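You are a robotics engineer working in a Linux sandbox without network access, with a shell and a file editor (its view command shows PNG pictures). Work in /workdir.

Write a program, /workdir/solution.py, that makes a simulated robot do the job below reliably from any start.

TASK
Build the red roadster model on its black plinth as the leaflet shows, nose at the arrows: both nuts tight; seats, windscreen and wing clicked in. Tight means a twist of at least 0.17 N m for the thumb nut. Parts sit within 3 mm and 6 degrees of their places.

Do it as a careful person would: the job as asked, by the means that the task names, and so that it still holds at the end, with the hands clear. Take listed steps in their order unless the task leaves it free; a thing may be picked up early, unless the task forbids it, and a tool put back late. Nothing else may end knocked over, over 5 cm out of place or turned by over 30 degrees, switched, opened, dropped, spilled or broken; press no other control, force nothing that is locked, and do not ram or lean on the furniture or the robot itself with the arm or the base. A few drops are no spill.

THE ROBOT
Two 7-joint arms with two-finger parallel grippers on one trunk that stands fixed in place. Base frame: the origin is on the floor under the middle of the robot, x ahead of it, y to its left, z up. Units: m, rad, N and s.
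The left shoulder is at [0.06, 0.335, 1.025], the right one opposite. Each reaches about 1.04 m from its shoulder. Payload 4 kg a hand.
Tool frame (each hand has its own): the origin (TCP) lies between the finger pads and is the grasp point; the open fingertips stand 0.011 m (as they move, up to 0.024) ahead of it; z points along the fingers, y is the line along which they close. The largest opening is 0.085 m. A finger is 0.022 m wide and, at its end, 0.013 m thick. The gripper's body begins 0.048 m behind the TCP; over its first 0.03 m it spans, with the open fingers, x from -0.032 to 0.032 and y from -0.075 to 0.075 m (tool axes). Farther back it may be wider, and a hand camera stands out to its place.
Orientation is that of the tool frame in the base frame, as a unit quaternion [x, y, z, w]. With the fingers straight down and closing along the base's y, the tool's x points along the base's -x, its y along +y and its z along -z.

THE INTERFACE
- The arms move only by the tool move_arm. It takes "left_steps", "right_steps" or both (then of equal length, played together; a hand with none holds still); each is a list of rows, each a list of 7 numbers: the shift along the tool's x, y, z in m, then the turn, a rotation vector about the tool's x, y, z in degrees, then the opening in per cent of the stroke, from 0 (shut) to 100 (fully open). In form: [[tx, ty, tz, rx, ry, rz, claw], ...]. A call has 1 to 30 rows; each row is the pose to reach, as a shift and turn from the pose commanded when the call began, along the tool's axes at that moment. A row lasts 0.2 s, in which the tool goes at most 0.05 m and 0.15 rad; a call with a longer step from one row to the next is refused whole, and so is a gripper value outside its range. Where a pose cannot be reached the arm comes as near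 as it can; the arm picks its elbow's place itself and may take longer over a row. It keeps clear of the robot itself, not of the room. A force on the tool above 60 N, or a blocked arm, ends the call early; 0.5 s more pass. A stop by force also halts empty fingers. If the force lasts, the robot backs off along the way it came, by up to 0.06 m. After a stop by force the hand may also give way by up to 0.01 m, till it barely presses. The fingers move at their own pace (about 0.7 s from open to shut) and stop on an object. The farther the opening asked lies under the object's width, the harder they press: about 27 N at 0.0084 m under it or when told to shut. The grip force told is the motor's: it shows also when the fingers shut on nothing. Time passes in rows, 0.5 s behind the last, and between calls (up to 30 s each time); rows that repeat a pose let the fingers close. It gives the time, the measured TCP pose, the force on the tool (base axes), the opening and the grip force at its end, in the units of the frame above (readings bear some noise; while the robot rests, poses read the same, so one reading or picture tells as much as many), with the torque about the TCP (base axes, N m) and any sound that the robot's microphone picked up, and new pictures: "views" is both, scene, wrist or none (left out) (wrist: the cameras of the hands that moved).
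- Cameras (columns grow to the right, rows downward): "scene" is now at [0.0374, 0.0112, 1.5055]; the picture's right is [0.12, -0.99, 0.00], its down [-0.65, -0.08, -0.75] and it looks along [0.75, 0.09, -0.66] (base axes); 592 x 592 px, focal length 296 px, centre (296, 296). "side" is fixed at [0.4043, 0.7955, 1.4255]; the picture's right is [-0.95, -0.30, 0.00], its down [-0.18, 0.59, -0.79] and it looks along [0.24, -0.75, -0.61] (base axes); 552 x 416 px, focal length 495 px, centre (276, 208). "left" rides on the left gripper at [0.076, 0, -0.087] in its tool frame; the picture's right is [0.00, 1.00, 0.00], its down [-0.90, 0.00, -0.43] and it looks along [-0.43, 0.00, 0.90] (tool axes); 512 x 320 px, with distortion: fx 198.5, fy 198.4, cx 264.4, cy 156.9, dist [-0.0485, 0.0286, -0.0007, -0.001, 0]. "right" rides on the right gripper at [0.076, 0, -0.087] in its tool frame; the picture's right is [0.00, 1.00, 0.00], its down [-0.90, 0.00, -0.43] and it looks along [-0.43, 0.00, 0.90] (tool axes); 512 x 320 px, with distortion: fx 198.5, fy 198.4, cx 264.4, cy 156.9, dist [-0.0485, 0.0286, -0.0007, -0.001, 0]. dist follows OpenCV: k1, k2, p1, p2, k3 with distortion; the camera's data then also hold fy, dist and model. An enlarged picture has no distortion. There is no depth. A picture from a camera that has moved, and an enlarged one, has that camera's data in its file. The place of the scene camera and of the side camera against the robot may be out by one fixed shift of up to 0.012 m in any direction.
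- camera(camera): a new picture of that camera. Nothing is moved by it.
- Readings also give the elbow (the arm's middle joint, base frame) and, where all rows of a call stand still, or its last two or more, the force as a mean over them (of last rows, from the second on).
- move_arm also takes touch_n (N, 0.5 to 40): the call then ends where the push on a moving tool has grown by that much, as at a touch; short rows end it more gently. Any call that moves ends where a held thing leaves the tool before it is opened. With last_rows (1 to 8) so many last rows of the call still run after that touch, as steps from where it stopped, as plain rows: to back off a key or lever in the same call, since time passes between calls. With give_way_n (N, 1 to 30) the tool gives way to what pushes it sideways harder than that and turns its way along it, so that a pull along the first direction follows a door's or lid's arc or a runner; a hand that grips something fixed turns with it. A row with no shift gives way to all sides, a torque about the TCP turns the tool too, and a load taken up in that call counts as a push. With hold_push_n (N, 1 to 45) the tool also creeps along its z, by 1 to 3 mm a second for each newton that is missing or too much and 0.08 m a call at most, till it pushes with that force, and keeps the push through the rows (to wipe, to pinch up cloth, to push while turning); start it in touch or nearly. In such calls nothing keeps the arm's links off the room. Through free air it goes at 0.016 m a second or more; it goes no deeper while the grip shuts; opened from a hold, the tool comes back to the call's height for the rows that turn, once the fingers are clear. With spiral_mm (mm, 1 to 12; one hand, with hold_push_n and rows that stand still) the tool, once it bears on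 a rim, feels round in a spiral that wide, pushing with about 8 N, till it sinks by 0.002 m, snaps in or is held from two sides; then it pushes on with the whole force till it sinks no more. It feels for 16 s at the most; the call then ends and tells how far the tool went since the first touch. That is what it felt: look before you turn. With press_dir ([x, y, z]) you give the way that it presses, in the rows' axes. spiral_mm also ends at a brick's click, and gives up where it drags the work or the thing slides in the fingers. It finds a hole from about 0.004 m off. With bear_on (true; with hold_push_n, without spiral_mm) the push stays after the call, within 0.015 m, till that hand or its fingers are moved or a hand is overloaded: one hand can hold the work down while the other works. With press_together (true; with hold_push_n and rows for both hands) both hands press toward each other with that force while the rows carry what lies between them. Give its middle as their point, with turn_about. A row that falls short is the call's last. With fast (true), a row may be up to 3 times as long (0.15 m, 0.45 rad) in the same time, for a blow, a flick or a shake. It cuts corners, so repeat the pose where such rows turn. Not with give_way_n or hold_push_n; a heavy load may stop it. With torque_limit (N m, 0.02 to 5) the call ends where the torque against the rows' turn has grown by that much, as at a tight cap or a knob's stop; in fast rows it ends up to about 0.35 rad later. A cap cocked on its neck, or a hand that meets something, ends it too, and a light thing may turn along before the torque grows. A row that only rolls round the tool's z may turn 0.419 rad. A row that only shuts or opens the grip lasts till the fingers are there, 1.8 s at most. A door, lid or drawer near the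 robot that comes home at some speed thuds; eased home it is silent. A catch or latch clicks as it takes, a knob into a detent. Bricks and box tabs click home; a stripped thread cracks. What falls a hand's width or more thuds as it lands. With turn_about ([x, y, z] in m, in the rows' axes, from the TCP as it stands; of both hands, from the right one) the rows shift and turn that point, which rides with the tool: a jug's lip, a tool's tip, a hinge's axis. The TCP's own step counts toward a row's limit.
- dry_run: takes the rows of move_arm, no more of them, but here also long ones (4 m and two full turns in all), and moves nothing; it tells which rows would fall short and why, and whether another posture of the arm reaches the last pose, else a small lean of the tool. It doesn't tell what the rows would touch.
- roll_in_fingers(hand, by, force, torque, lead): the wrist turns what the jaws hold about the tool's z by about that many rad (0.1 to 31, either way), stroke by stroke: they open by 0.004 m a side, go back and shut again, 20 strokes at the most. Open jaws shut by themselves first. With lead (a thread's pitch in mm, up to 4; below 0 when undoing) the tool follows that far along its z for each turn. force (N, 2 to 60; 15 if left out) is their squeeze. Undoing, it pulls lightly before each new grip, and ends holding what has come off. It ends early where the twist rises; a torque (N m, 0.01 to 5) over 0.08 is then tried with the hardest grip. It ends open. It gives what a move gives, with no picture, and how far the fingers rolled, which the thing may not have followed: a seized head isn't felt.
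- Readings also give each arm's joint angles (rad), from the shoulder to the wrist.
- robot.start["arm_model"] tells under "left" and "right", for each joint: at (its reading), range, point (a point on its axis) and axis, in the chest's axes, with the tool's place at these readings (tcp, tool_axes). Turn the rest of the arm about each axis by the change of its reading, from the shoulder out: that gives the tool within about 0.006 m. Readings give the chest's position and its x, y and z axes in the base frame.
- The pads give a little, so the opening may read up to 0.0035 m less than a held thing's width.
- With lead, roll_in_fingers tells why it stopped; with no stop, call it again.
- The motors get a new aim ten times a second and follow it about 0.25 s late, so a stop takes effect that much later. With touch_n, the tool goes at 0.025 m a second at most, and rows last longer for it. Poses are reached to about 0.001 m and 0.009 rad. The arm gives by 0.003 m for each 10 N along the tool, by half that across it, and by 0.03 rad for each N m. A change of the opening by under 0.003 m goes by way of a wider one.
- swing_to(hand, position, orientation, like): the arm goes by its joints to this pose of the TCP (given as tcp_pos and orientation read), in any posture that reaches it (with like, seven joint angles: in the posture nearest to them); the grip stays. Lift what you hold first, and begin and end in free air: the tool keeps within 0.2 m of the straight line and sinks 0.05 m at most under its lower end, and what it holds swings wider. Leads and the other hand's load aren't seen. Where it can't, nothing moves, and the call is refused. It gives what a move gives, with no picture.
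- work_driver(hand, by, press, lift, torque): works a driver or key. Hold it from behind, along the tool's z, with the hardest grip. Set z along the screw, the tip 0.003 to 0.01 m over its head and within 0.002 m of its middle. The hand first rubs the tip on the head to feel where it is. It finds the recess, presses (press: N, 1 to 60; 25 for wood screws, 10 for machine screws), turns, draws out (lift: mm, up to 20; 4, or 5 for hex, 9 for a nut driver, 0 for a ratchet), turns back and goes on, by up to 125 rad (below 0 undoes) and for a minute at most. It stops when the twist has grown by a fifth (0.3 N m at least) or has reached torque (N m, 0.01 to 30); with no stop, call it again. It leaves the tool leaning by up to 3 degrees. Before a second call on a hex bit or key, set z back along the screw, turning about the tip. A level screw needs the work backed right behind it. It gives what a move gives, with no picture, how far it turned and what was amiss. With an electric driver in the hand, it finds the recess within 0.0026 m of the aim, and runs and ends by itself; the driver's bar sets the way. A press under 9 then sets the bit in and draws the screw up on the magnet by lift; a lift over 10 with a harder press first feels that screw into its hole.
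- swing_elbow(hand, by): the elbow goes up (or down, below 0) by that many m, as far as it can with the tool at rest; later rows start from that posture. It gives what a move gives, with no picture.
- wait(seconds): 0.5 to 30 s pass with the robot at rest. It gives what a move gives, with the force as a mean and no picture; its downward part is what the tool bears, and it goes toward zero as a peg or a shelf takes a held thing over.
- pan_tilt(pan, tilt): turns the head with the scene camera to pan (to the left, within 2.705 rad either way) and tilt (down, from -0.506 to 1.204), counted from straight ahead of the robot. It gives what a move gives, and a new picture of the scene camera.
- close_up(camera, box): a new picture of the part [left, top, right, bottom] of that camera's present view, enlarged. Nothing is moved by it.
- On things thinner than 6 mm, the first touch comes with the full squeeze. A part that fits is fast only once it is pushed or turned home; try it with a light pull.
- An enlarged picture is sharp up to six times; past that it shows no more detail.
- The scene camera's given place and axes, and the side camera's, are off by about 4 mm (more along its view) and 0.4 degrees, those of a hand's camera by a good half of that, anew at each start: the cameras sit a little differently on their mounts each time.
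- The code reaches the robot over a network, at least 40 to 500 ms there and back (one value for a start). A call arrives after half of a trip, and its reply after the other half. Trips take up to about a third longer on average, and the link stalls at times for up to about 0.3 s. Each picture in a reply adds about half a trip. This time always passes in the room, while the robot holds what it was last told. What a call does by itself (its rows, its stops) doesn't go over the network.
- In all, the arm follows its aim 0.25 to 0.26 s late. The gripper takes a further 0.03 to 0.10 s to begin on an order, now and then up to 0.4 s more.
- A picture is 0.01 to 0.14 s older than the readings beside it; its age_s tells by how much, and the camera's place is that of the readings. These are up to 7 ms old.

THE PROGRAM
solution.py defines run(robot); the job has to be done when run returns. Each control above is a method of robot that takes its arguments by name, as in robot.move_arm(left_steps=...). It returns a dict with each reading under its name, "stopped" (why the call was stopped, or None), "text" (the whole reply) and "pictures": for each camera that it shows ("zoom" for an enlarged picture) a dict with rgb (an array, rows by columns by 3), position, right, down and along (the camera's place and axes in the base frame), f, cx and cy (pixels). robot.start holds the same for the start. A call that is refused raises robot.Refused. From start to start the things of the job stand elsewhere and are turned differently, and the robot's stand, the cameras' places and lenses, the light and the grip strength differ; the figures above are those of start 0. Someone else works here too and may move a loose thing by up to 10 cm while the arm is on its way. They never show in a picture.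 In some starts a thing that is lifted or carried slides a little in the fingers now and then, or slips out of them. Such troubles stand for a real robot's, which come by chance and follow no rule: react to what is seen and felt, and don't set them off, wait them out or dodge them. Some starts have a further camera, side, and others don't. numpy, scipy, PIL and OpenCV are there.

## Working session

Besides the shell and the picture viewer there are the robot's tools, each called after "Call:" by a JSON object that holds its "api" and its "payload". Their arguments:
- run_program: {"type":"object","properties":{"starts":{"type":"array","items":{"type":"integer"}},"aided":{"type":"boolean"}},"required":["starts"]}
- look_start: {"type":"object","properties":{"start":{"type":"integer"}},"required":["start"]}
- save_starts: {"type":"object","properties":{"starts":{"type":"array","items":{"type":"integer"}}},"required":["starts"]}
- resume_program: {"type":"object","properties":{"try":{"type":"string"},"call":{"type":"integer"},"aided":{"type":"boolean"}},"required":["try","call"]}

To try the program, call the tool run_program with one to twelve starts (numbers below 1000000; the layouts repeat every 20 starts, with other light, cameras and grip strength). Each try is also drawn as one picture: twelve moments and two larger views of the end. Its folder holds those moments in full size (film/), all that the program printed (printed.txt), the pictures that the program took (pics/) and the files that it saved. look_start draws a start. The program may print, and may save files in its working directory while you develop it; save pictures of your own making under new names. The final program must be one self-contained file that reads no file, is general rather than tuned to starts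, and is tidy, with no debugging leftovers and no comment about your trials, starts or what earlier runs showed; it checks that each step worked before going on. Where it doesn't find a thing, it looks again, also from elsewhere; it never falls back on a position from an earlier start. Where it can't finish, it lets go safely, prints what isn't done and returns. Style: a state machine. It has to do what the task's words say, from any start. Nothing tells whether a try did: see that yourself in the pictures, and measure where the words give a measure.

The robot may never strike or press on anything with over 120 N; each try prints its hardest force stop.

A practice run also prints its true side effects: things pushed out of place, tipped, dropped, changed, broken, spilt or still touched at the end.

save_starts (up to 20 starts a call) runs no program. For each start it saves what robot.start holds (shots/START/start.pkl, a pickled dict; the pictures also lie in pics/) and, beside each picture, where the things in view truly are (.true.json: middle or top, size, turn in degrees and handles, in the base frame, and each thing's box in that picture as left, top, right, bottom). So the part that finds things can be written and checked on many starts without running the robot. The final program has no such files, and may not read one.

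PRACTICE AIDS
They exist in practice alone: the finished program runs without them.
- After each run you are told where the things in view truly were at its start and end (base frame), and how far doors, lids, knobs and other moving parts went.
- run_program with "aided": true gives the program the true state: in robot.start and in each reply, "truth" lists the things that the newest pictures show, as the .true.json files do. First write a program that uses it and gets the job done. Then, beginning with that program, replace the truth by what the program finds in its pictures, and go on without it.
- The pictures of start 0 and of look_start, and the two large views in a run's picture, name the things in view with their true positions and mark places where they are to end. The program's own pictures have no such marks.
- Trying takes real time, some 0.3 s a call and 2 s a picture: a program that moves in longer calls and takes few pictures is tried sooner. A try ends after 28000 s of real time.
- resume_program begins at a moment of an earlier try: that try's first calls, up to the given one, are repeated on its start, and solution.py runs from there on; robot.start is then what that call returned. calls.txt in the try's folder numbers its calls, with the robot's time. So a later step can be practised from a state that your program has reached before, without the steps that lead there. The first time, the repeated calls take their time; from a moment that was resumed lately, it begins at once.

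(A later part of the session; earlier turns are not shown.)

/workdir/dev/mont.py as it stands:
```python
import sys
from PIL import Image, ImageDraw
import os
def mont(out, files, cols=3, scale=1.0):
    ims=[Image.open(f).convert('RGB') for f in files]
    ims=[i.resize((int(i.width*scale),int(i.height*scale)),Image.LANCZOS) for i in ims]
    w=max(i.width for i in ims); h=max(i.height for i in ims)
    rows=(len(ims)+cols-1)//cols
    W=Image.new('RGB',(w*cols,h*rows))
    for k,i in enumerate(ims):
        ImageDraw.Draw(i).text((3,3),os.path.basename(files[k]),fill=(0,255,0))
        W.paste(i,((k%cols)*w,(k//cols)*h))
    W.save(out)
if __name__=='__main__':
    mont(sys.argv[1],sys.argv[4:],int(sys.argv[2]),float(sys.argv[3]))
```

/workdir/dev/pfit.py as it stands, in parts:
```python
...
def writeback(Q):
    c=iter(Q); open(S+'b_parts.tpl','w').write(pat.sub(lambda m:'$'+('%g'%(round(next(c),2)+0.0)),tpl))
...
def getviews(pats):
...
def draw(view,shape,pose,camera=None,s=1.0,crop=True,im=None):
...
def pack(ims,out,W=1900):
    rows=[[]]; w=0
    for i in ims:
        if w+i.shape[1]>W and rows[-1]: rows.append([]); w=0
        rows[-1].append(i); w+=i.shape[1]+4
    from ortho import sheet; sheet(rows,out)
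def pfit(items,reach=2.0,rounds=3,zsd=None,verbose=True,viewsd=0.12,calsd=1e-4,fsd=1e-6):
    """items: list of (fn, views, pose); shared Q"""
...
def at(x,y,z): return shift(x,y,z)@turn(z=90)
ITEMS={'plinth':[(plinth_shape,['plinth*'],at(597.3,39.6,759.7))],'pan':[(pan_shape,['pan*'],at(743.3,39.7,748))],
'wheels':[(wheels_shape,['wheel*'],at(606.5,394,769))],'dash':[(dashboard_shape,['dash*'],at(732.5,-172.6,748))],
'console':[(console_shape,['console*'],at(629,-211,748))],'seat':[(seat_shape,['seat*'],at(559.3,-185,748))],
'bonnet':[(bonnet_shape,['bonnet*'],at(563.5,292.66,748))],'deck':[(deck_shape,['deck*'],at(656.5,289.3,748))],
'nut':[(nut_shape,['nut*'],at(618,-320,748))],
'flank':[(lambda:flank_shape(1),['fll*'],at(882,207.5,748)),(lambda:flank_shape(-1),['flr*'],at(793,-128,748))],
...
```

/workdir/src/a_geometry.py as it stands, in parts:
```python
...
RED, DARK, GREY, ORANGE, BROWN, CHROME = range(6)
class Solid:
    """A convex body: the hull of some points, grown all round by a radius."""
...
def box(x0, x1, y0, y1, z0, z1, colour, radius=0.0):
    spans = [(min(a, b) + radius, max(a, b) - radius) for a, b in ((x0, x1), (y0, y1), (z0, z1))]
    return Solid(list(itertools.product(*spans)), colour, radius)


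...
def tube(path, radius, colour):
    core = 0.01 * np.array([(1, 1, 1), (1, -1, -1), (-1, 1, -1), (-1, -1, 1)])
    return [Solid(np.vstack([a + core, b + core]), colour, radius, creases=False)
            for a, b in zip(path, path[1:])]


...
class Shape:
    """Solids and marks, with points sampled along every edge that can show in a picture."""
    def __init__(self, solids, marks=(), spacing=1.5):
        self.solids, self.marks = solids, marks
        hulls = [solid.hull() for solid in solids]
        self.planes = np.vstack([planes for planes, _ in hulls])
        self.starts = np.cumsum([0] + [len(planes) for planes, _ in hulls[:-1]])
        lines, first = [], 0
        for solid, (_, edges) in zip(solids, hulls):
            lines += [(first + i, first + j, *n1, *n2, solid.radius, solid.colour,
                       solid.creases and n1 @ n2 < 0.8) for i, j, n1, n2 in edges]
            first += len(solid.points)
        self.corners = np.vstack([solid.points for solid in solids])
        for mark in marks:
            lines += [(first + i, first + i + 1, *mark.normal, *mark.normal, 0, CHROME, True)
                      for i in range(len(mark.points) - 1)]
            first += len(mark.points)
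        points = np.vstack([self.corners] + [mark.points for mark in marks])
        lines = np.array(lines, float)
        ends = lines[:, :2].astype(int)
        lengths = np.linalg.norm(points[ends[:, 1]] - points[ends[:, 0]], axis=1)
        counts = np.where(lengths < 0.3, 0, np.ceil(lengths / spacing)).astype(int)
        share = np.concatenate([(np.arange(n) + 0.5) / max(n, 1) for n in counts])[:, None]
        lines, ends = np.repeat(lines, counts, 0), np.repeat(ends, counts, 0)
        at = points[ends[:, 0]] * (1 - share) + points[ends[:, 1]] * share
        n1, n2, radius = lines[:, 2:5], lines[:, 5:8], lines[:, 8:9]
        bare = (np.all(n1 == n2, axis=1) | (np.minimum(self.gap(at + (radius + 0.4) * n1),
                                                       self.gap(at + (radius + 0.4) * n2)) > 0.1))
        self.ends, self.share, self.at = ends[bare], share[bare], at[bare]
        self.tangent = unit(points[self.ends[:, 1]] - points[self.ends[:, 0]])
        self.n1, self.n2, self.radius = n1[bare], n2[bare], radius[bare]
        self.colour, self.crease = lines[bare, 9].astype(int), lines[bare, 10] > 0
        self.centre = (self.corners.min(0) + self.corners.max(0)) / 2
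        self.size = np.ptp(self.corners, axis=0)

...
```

View /tmp/leaf.png

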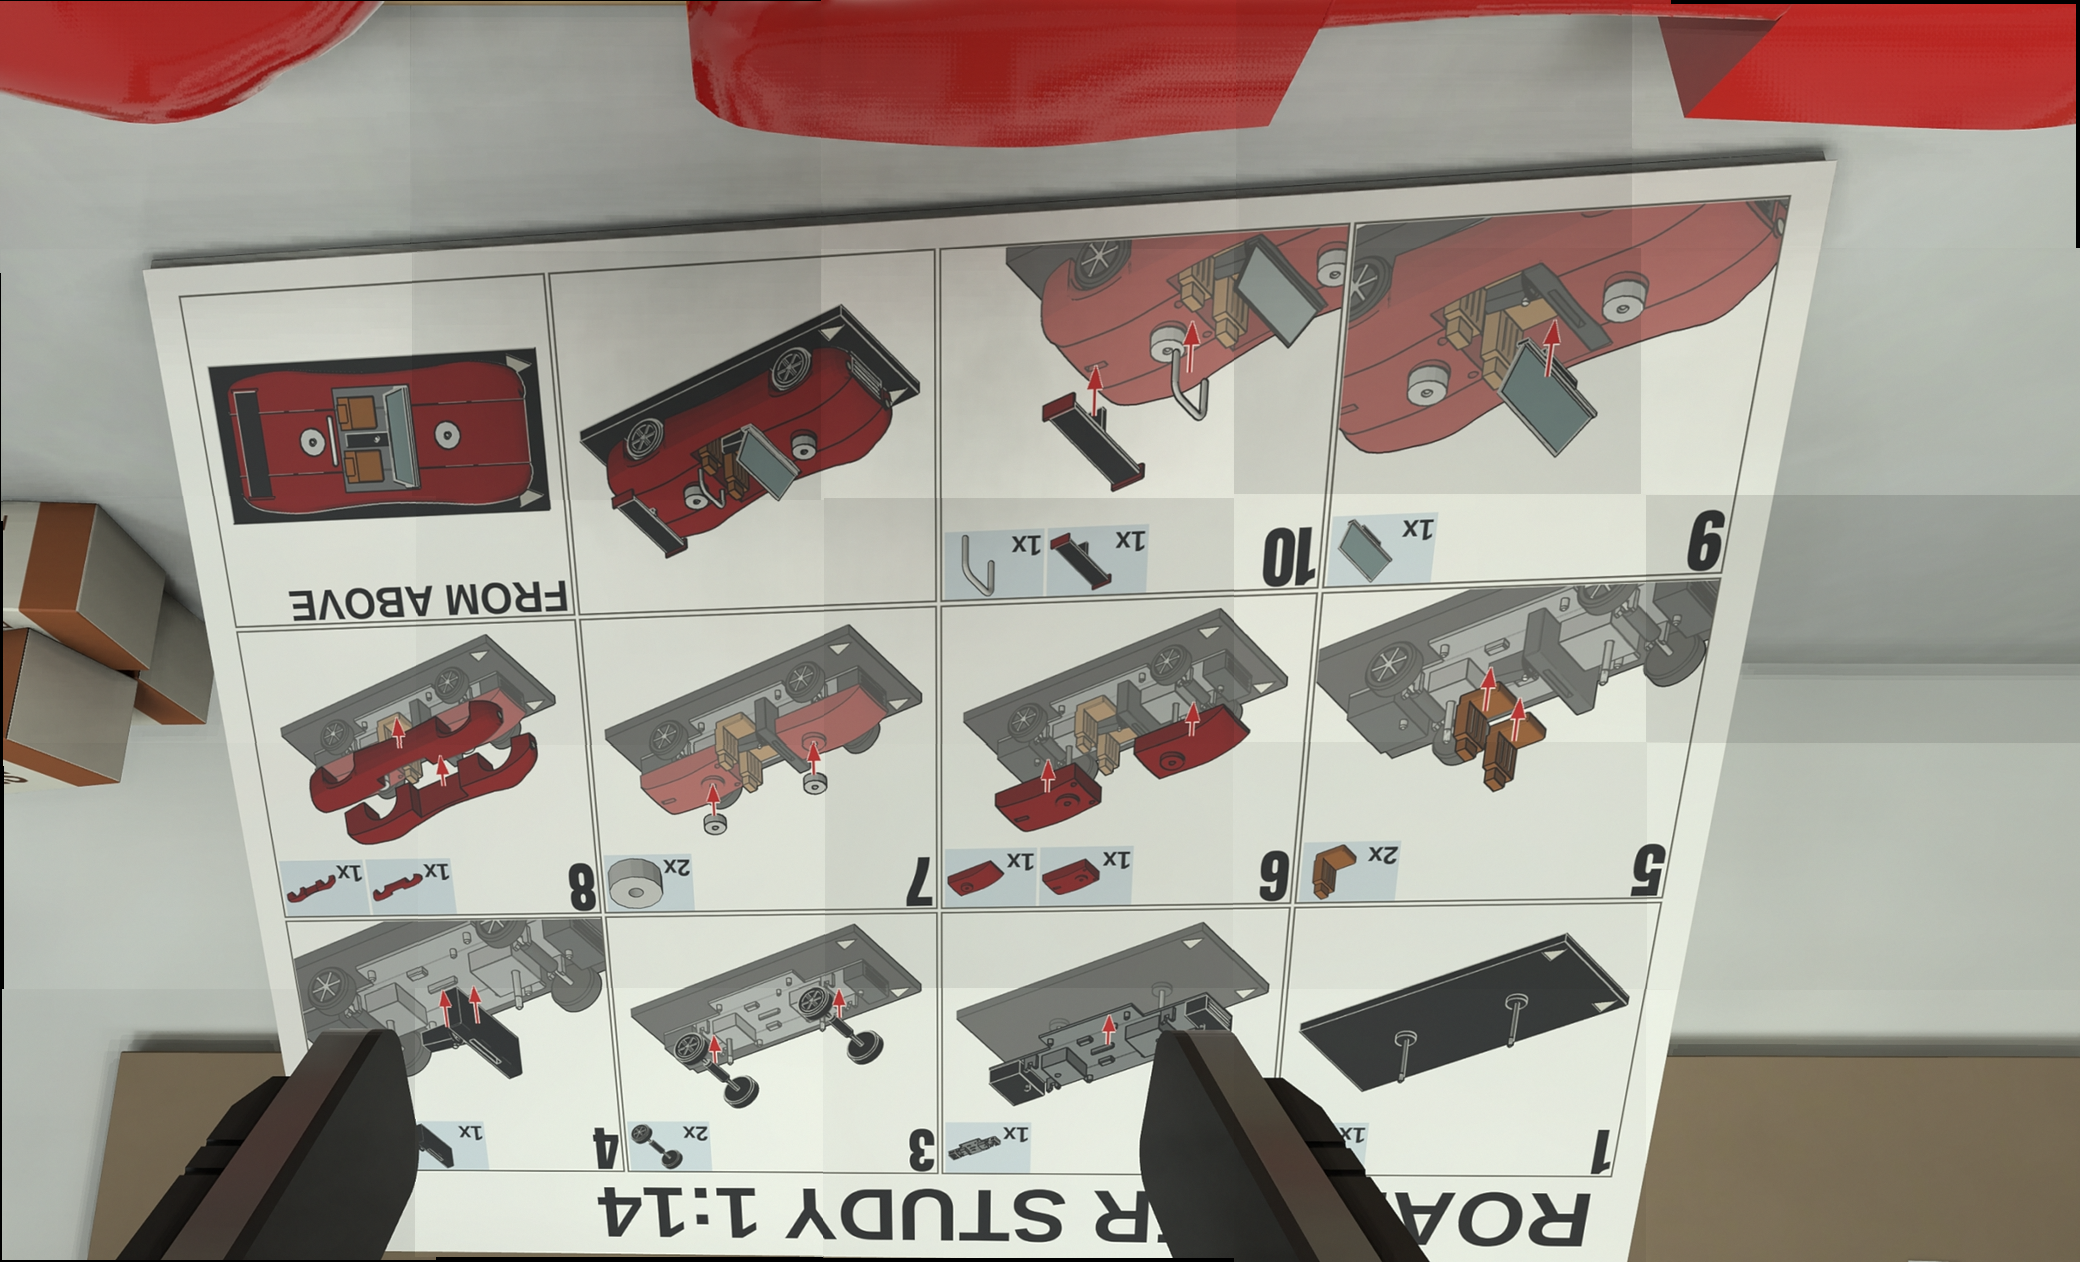

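View /tmp/m.png

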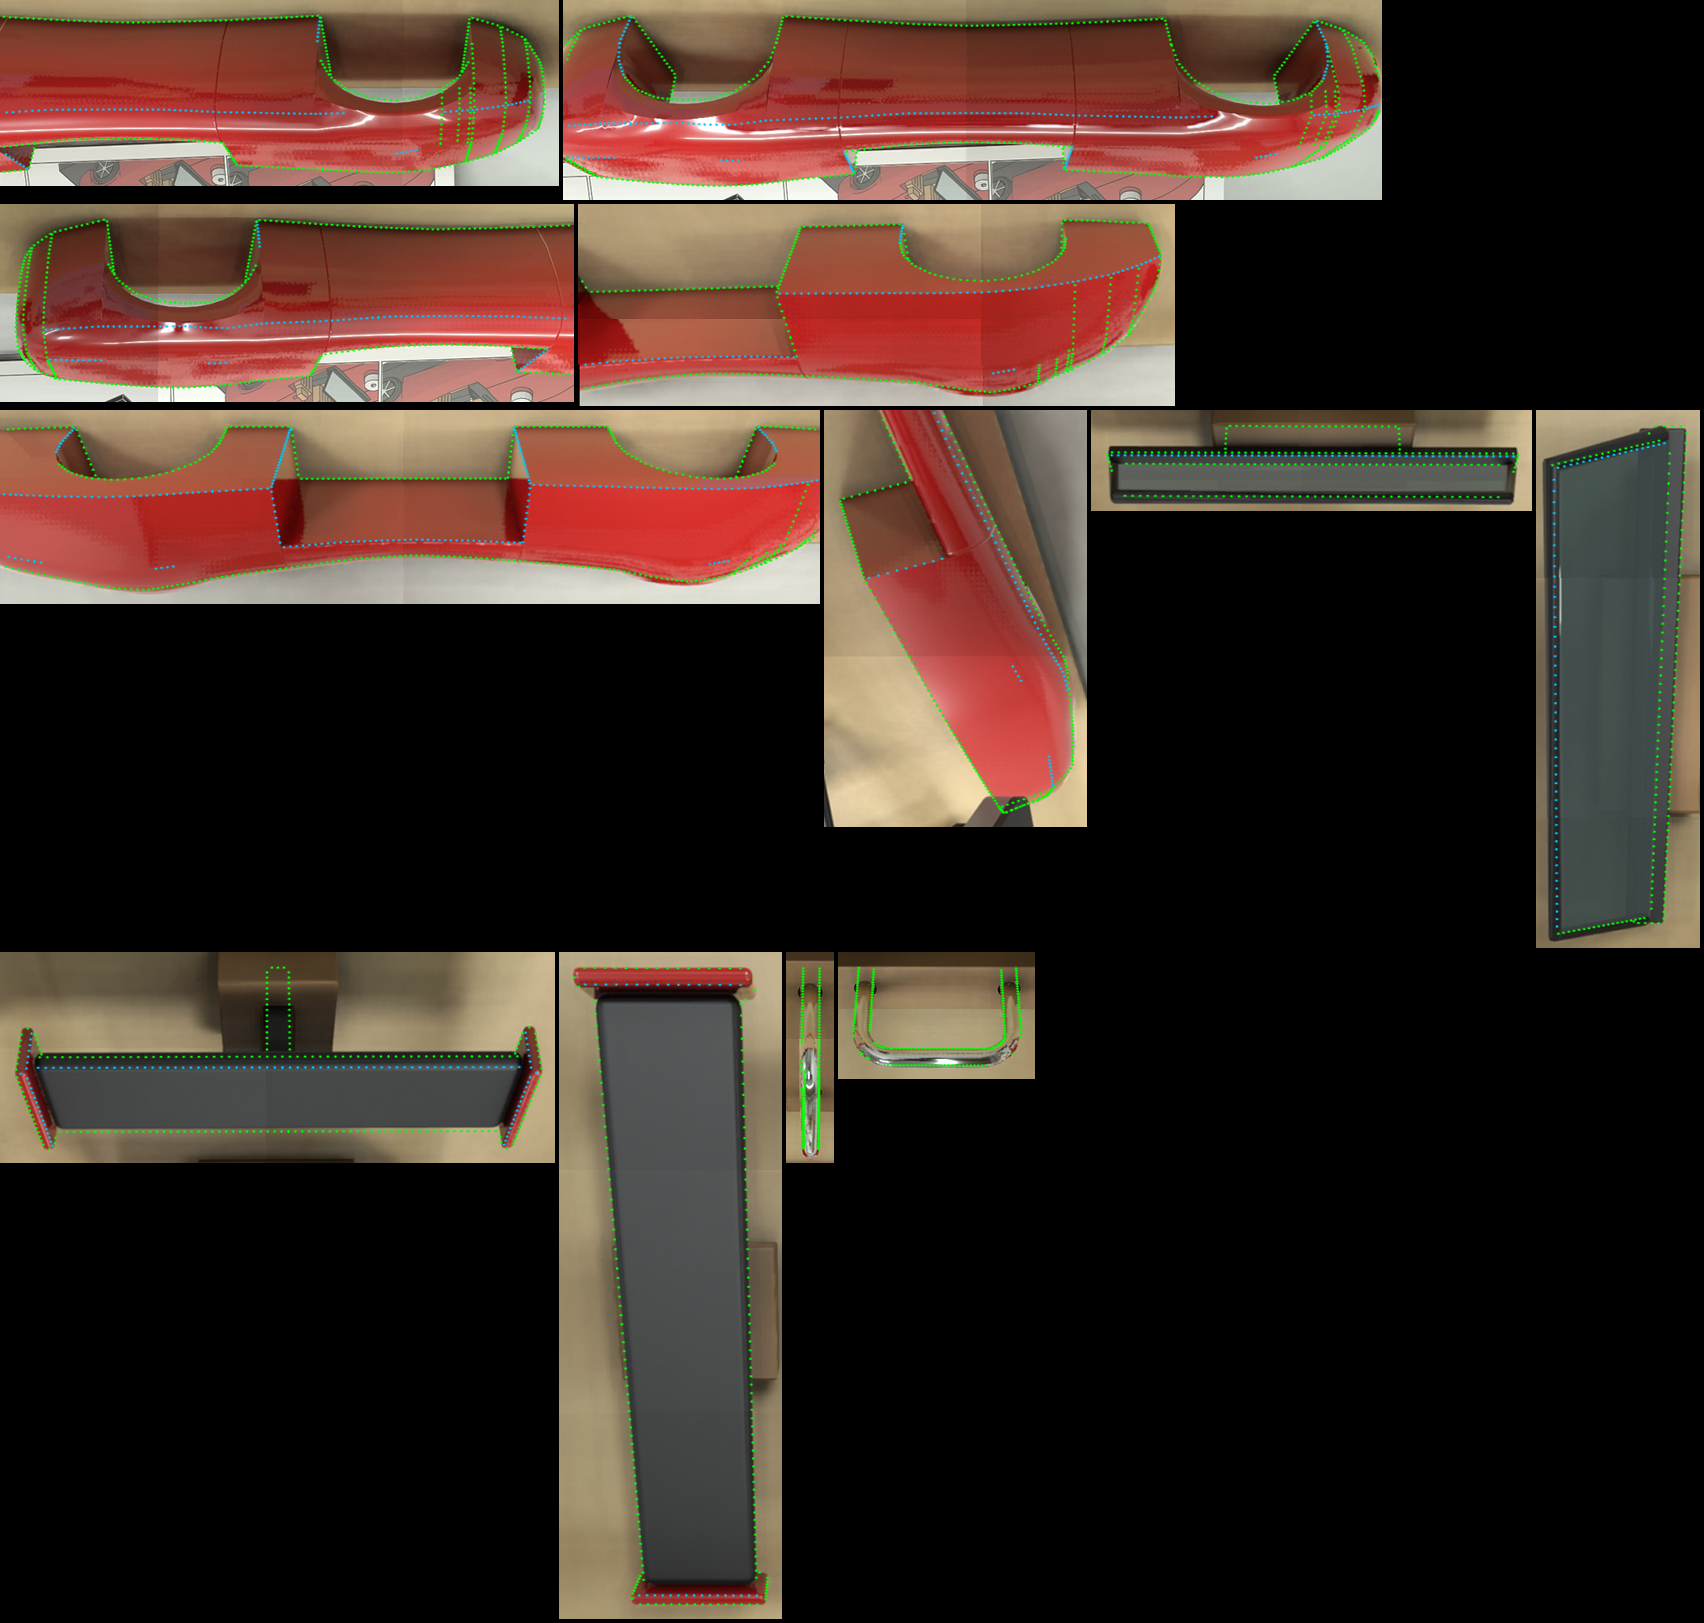

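```bash
cd /workdir; ls runs/004_start0/{screen,wing}*.png; python3 - <<'E'
import sys,glob; sys.path.insert(0,'/workdir/dev')
from pfit import *
ims=[cv2.resize((255*(v.rgb/255.)**.7).astype(np.uint8),None,fx=.7,fy=.7,interpolation=cv2.INTER_AREA) for v in getviews(['screen*','wing*'])]
pack(ims,'/tmp/m.png')
E
python3 dev/mont.py /tmp/f.png 2 0.8 runs/005_start0/fing_{100,60,20,0}.png
```

```text
runs/004_start0/screen_-180_0.png
runs/004_start0/screen_-180_40.png
runs/004_start0/screen_-270_50.png
runs/004_start0/screen_-90_50.png
runs/004_start0/screen_0_0.png
runs/004_start0/screen_0_50.png
runs/004_start0/wing_-180_0.png
runs/004_start0/wing_-180_40.png
runs/004_start0/wing_-270_50.png
runs/004_start0/wing_-90_50.png
runs/004_start0/wing_0_0.png
runs/004_start0/wing_0_50.png
```

View /tmp/m.png

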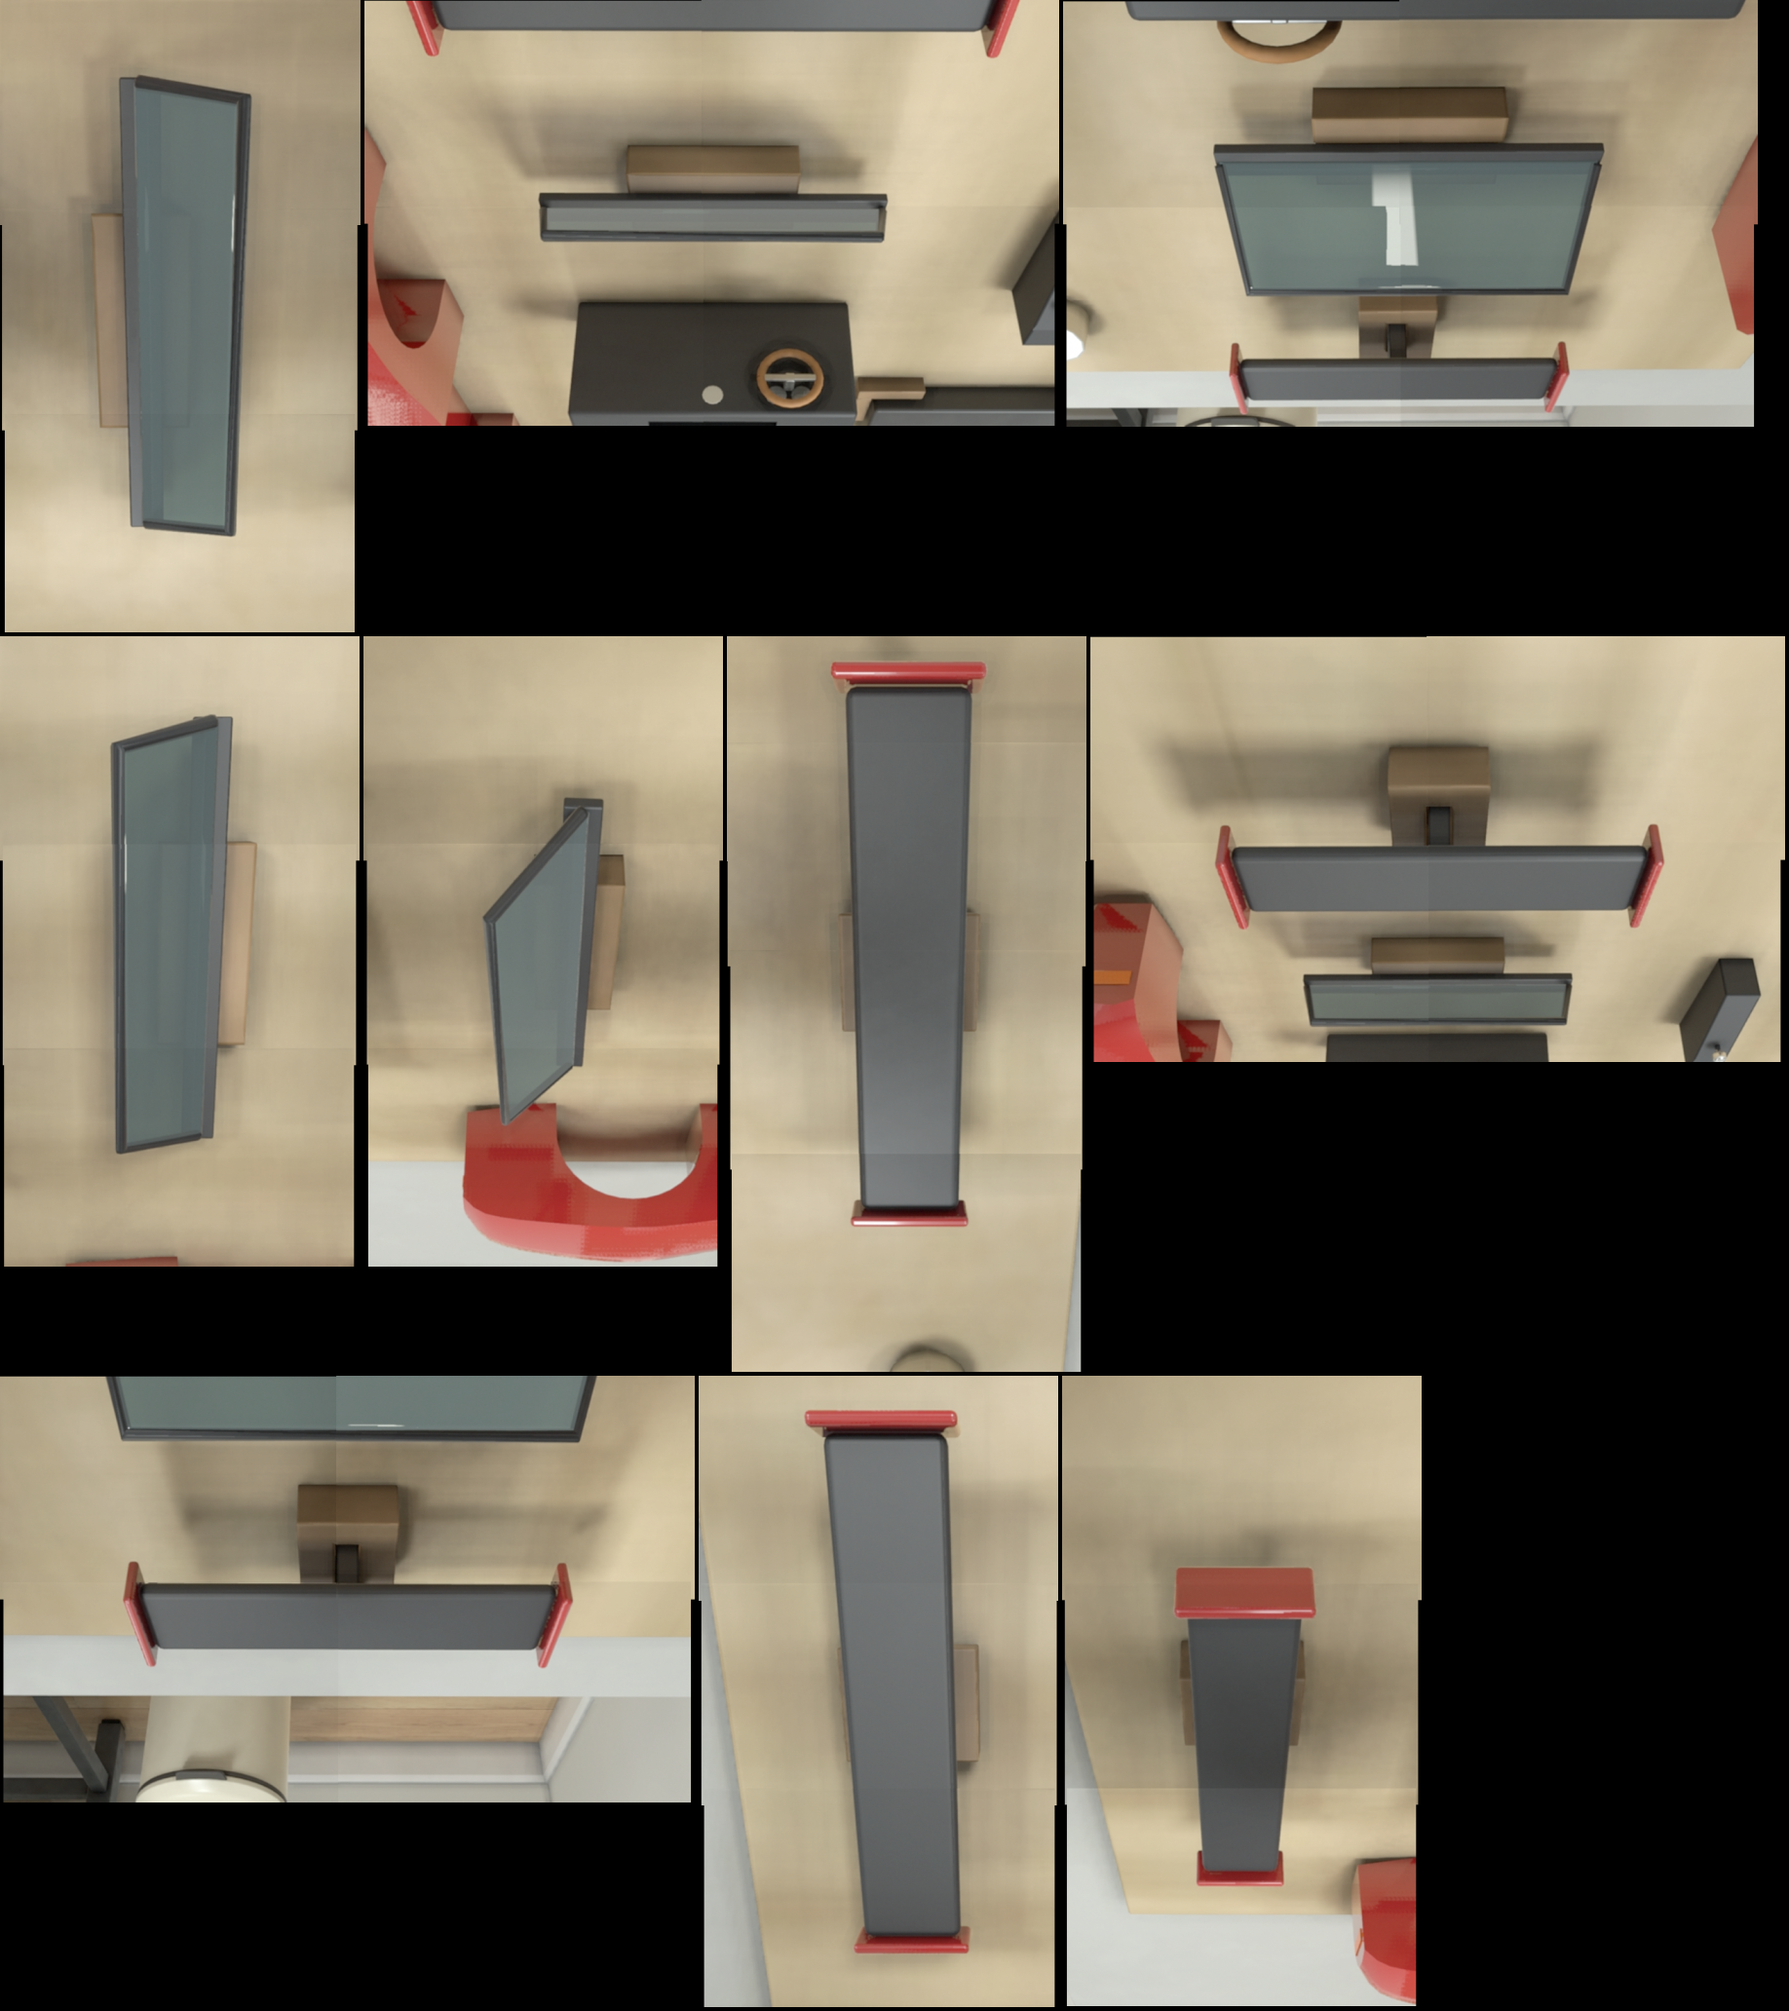

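```bash
cd /workdir; python3 - <<'E'
import re
p='src/b_parts.tpl'; s=open(p).read()
a=s.index('def windscreen_shape'); b=s.index('def hoop_shape')
s=s[:a]+'''def windscreen_shape():
    """The origin is under the sill, above the middle of the tab."""
    sill, width = $3.5, $45
    (x0, y0, z0), (x1, y1, z1) = ($0, $43.5, $3), ($-19.5, $38, $24.5)
    corners = np.array([(x0, y0, z0), (x1, y1, z1), (x1, -y1, z1), (x0, -y0, z0)])
    glass = Solid(np.vstack([corners - (0.5, 0, 0), corners + (0.5, 0, 0)]), DARK, creases=False)
    return Shape([box(-sill, sill, -width, width, 0, $2.7, DARK, 0.3), glass, *tube(corners, 1.4, DARK),
                  box(-1.7, 1.7, -19.5, 19.5, -9, 0, DARK)])


def wing_shape():
    """The origin is on the top of the blade."""
    chord, span, plate, outer = $10.9, $47.3, $12.7, $49.5
    solids = [box(-chord, chord, -span, span, -$4.5, 0, DARK, 1.7),
              box(-7.3, 7.3, -2.3, 2.3, -29, -3, DARK, 0.4)]
    solids += [box(-plate, plate, side * (outer - 2.2), side * outer, -$8, $3.7, RED, 0.9)
               for side in (1, -1)]
    return Shape(solids)


'''+s[b:]
s+='''

def windscreen_stand_shape():
    half, width, top = $8.5, $22.5, $10
    return Shape([box(-half, half, -width, width, 0, top, BROWN, 0.5)])


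def wing_stand_shape():
    half, width, top = $14, $11, $12
    return Shape([box(-half, half, -width, width, 0, top, BROWN, 0.5)])
'''
open(p,'w').write(s)
p='src/a_geometry.py'; s=open(p).read()
s=s.replace('n1 @ n2 < 0.8','n1 @ n2 < 0.6').replace('0.4) * n2)) > 0.1))','0.4) * n2)) > 0.3))')
open(p,'w').write(s)
E
cat > /tmp/s.py <<'E'
import sys; sys.path.insert(0,'/workdir/dev')
from pfit import *
ims=[]
def go(fn,pat,pose,scr,z):
    vs=getviews(pat)
    for v in vs: v.screens=scr
    p=pfit([(fn,vs,pose)],reach=2.0,rounds=5,zsd=z)[0]; sh=fn()
    ims.extend(draw(v,sh,p,v.cam,0.8) for v in vs[1:4]); return sh,p
s=go(windscreen_stand_shape,['screen*'],at(733,-238,748),[(windscreen_shape(),at(733,-238,758))],.1)
go(windscreen_shape,['screen*'],at(733,-238,758),[s],2)
s=go(wing_stand_shape,['wing*'],at(733,-315.6,748),[(wing_shape(),at(733,-315.6,777.6))],.1)
go(wing_shape,['wing*'],at(733,-315.6,777.6),[s],2)
go(hoop_shape,['hoop*'],at(746.3,289.4,784),[(hoop_stand_shape(),at(746.3,289.4,748))],2)
it=[(fn,getviews(p),pose) for fn,p,pose in ITEMS['flank']]; pfit(it,reach=2.5,rounds=5,zsd=.1)
pack(ims,'/tmp/m.png'); writeback(Q)
E
python3 /tmp/s.py | cut -c1-300
```

```text
score 0.82 8.5>10.78 22.5>21.99 10>9.75
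   pose [ 732.88 -239.14  747.98   -0.02   -0.02   89.94] view shift rms 0.04
score 0.70 3.5>3.00 45>44.95 0>-0.58 43.5>43.74 3>2.92 -19.5>-19.17 38>37.64 24.5>25.10 2.7>0.63
   pose [ 732.86 -237.92  758.15   -0.07   -0.06   90.03] view shift rms 0.06
score 0.75 14>15.01 11>11.95 12>12.39
   pose [ 733.02 -315.63  747.93   -0.01   -0.01   90.08] view shift rms 0.07
score 0.94 10.9>10.86 47.3>48.29 12.7>12.76 49.5>50.21 4.5>4.03 8>8.21 3.7>3.67
   pose [ 732.99 -315.65  777.79   -0.06   -0.05   89.97] view shift rms 0.09
score 0.77 20>20.17 9>5.03
   pose [746.18 289.68 784.5    0.04  -0.    89.67] view shift rms 0.04
score 0.76 45.5>45.97 -42.3>-42.21 34>33.30 25.3>25.56 11.5>12.09 -89>-89.14 91.3>90.68 -145.3>-146.07 3.5>3.73 36>37.11 38>38.36 46>45.28 2.5>3.29 40.3>41.77 42>43.05 52>52.45 1.3>1.40 43.3>44.39 45>46.34 56.5>56.98 45.5>46.31 47.5>48.89 60>61.20 46.7>47.45 48.5>53.50 63>61.27 47.2>47.77 49>52.33 6
   pose [882.55 208.5  748.04  -0.08  -0.    90.02] view shift rms 0.11
   pose [ 792.14 -127.54  747.88   -0.1     0.01   90.  ] view shift rms 0.11
```

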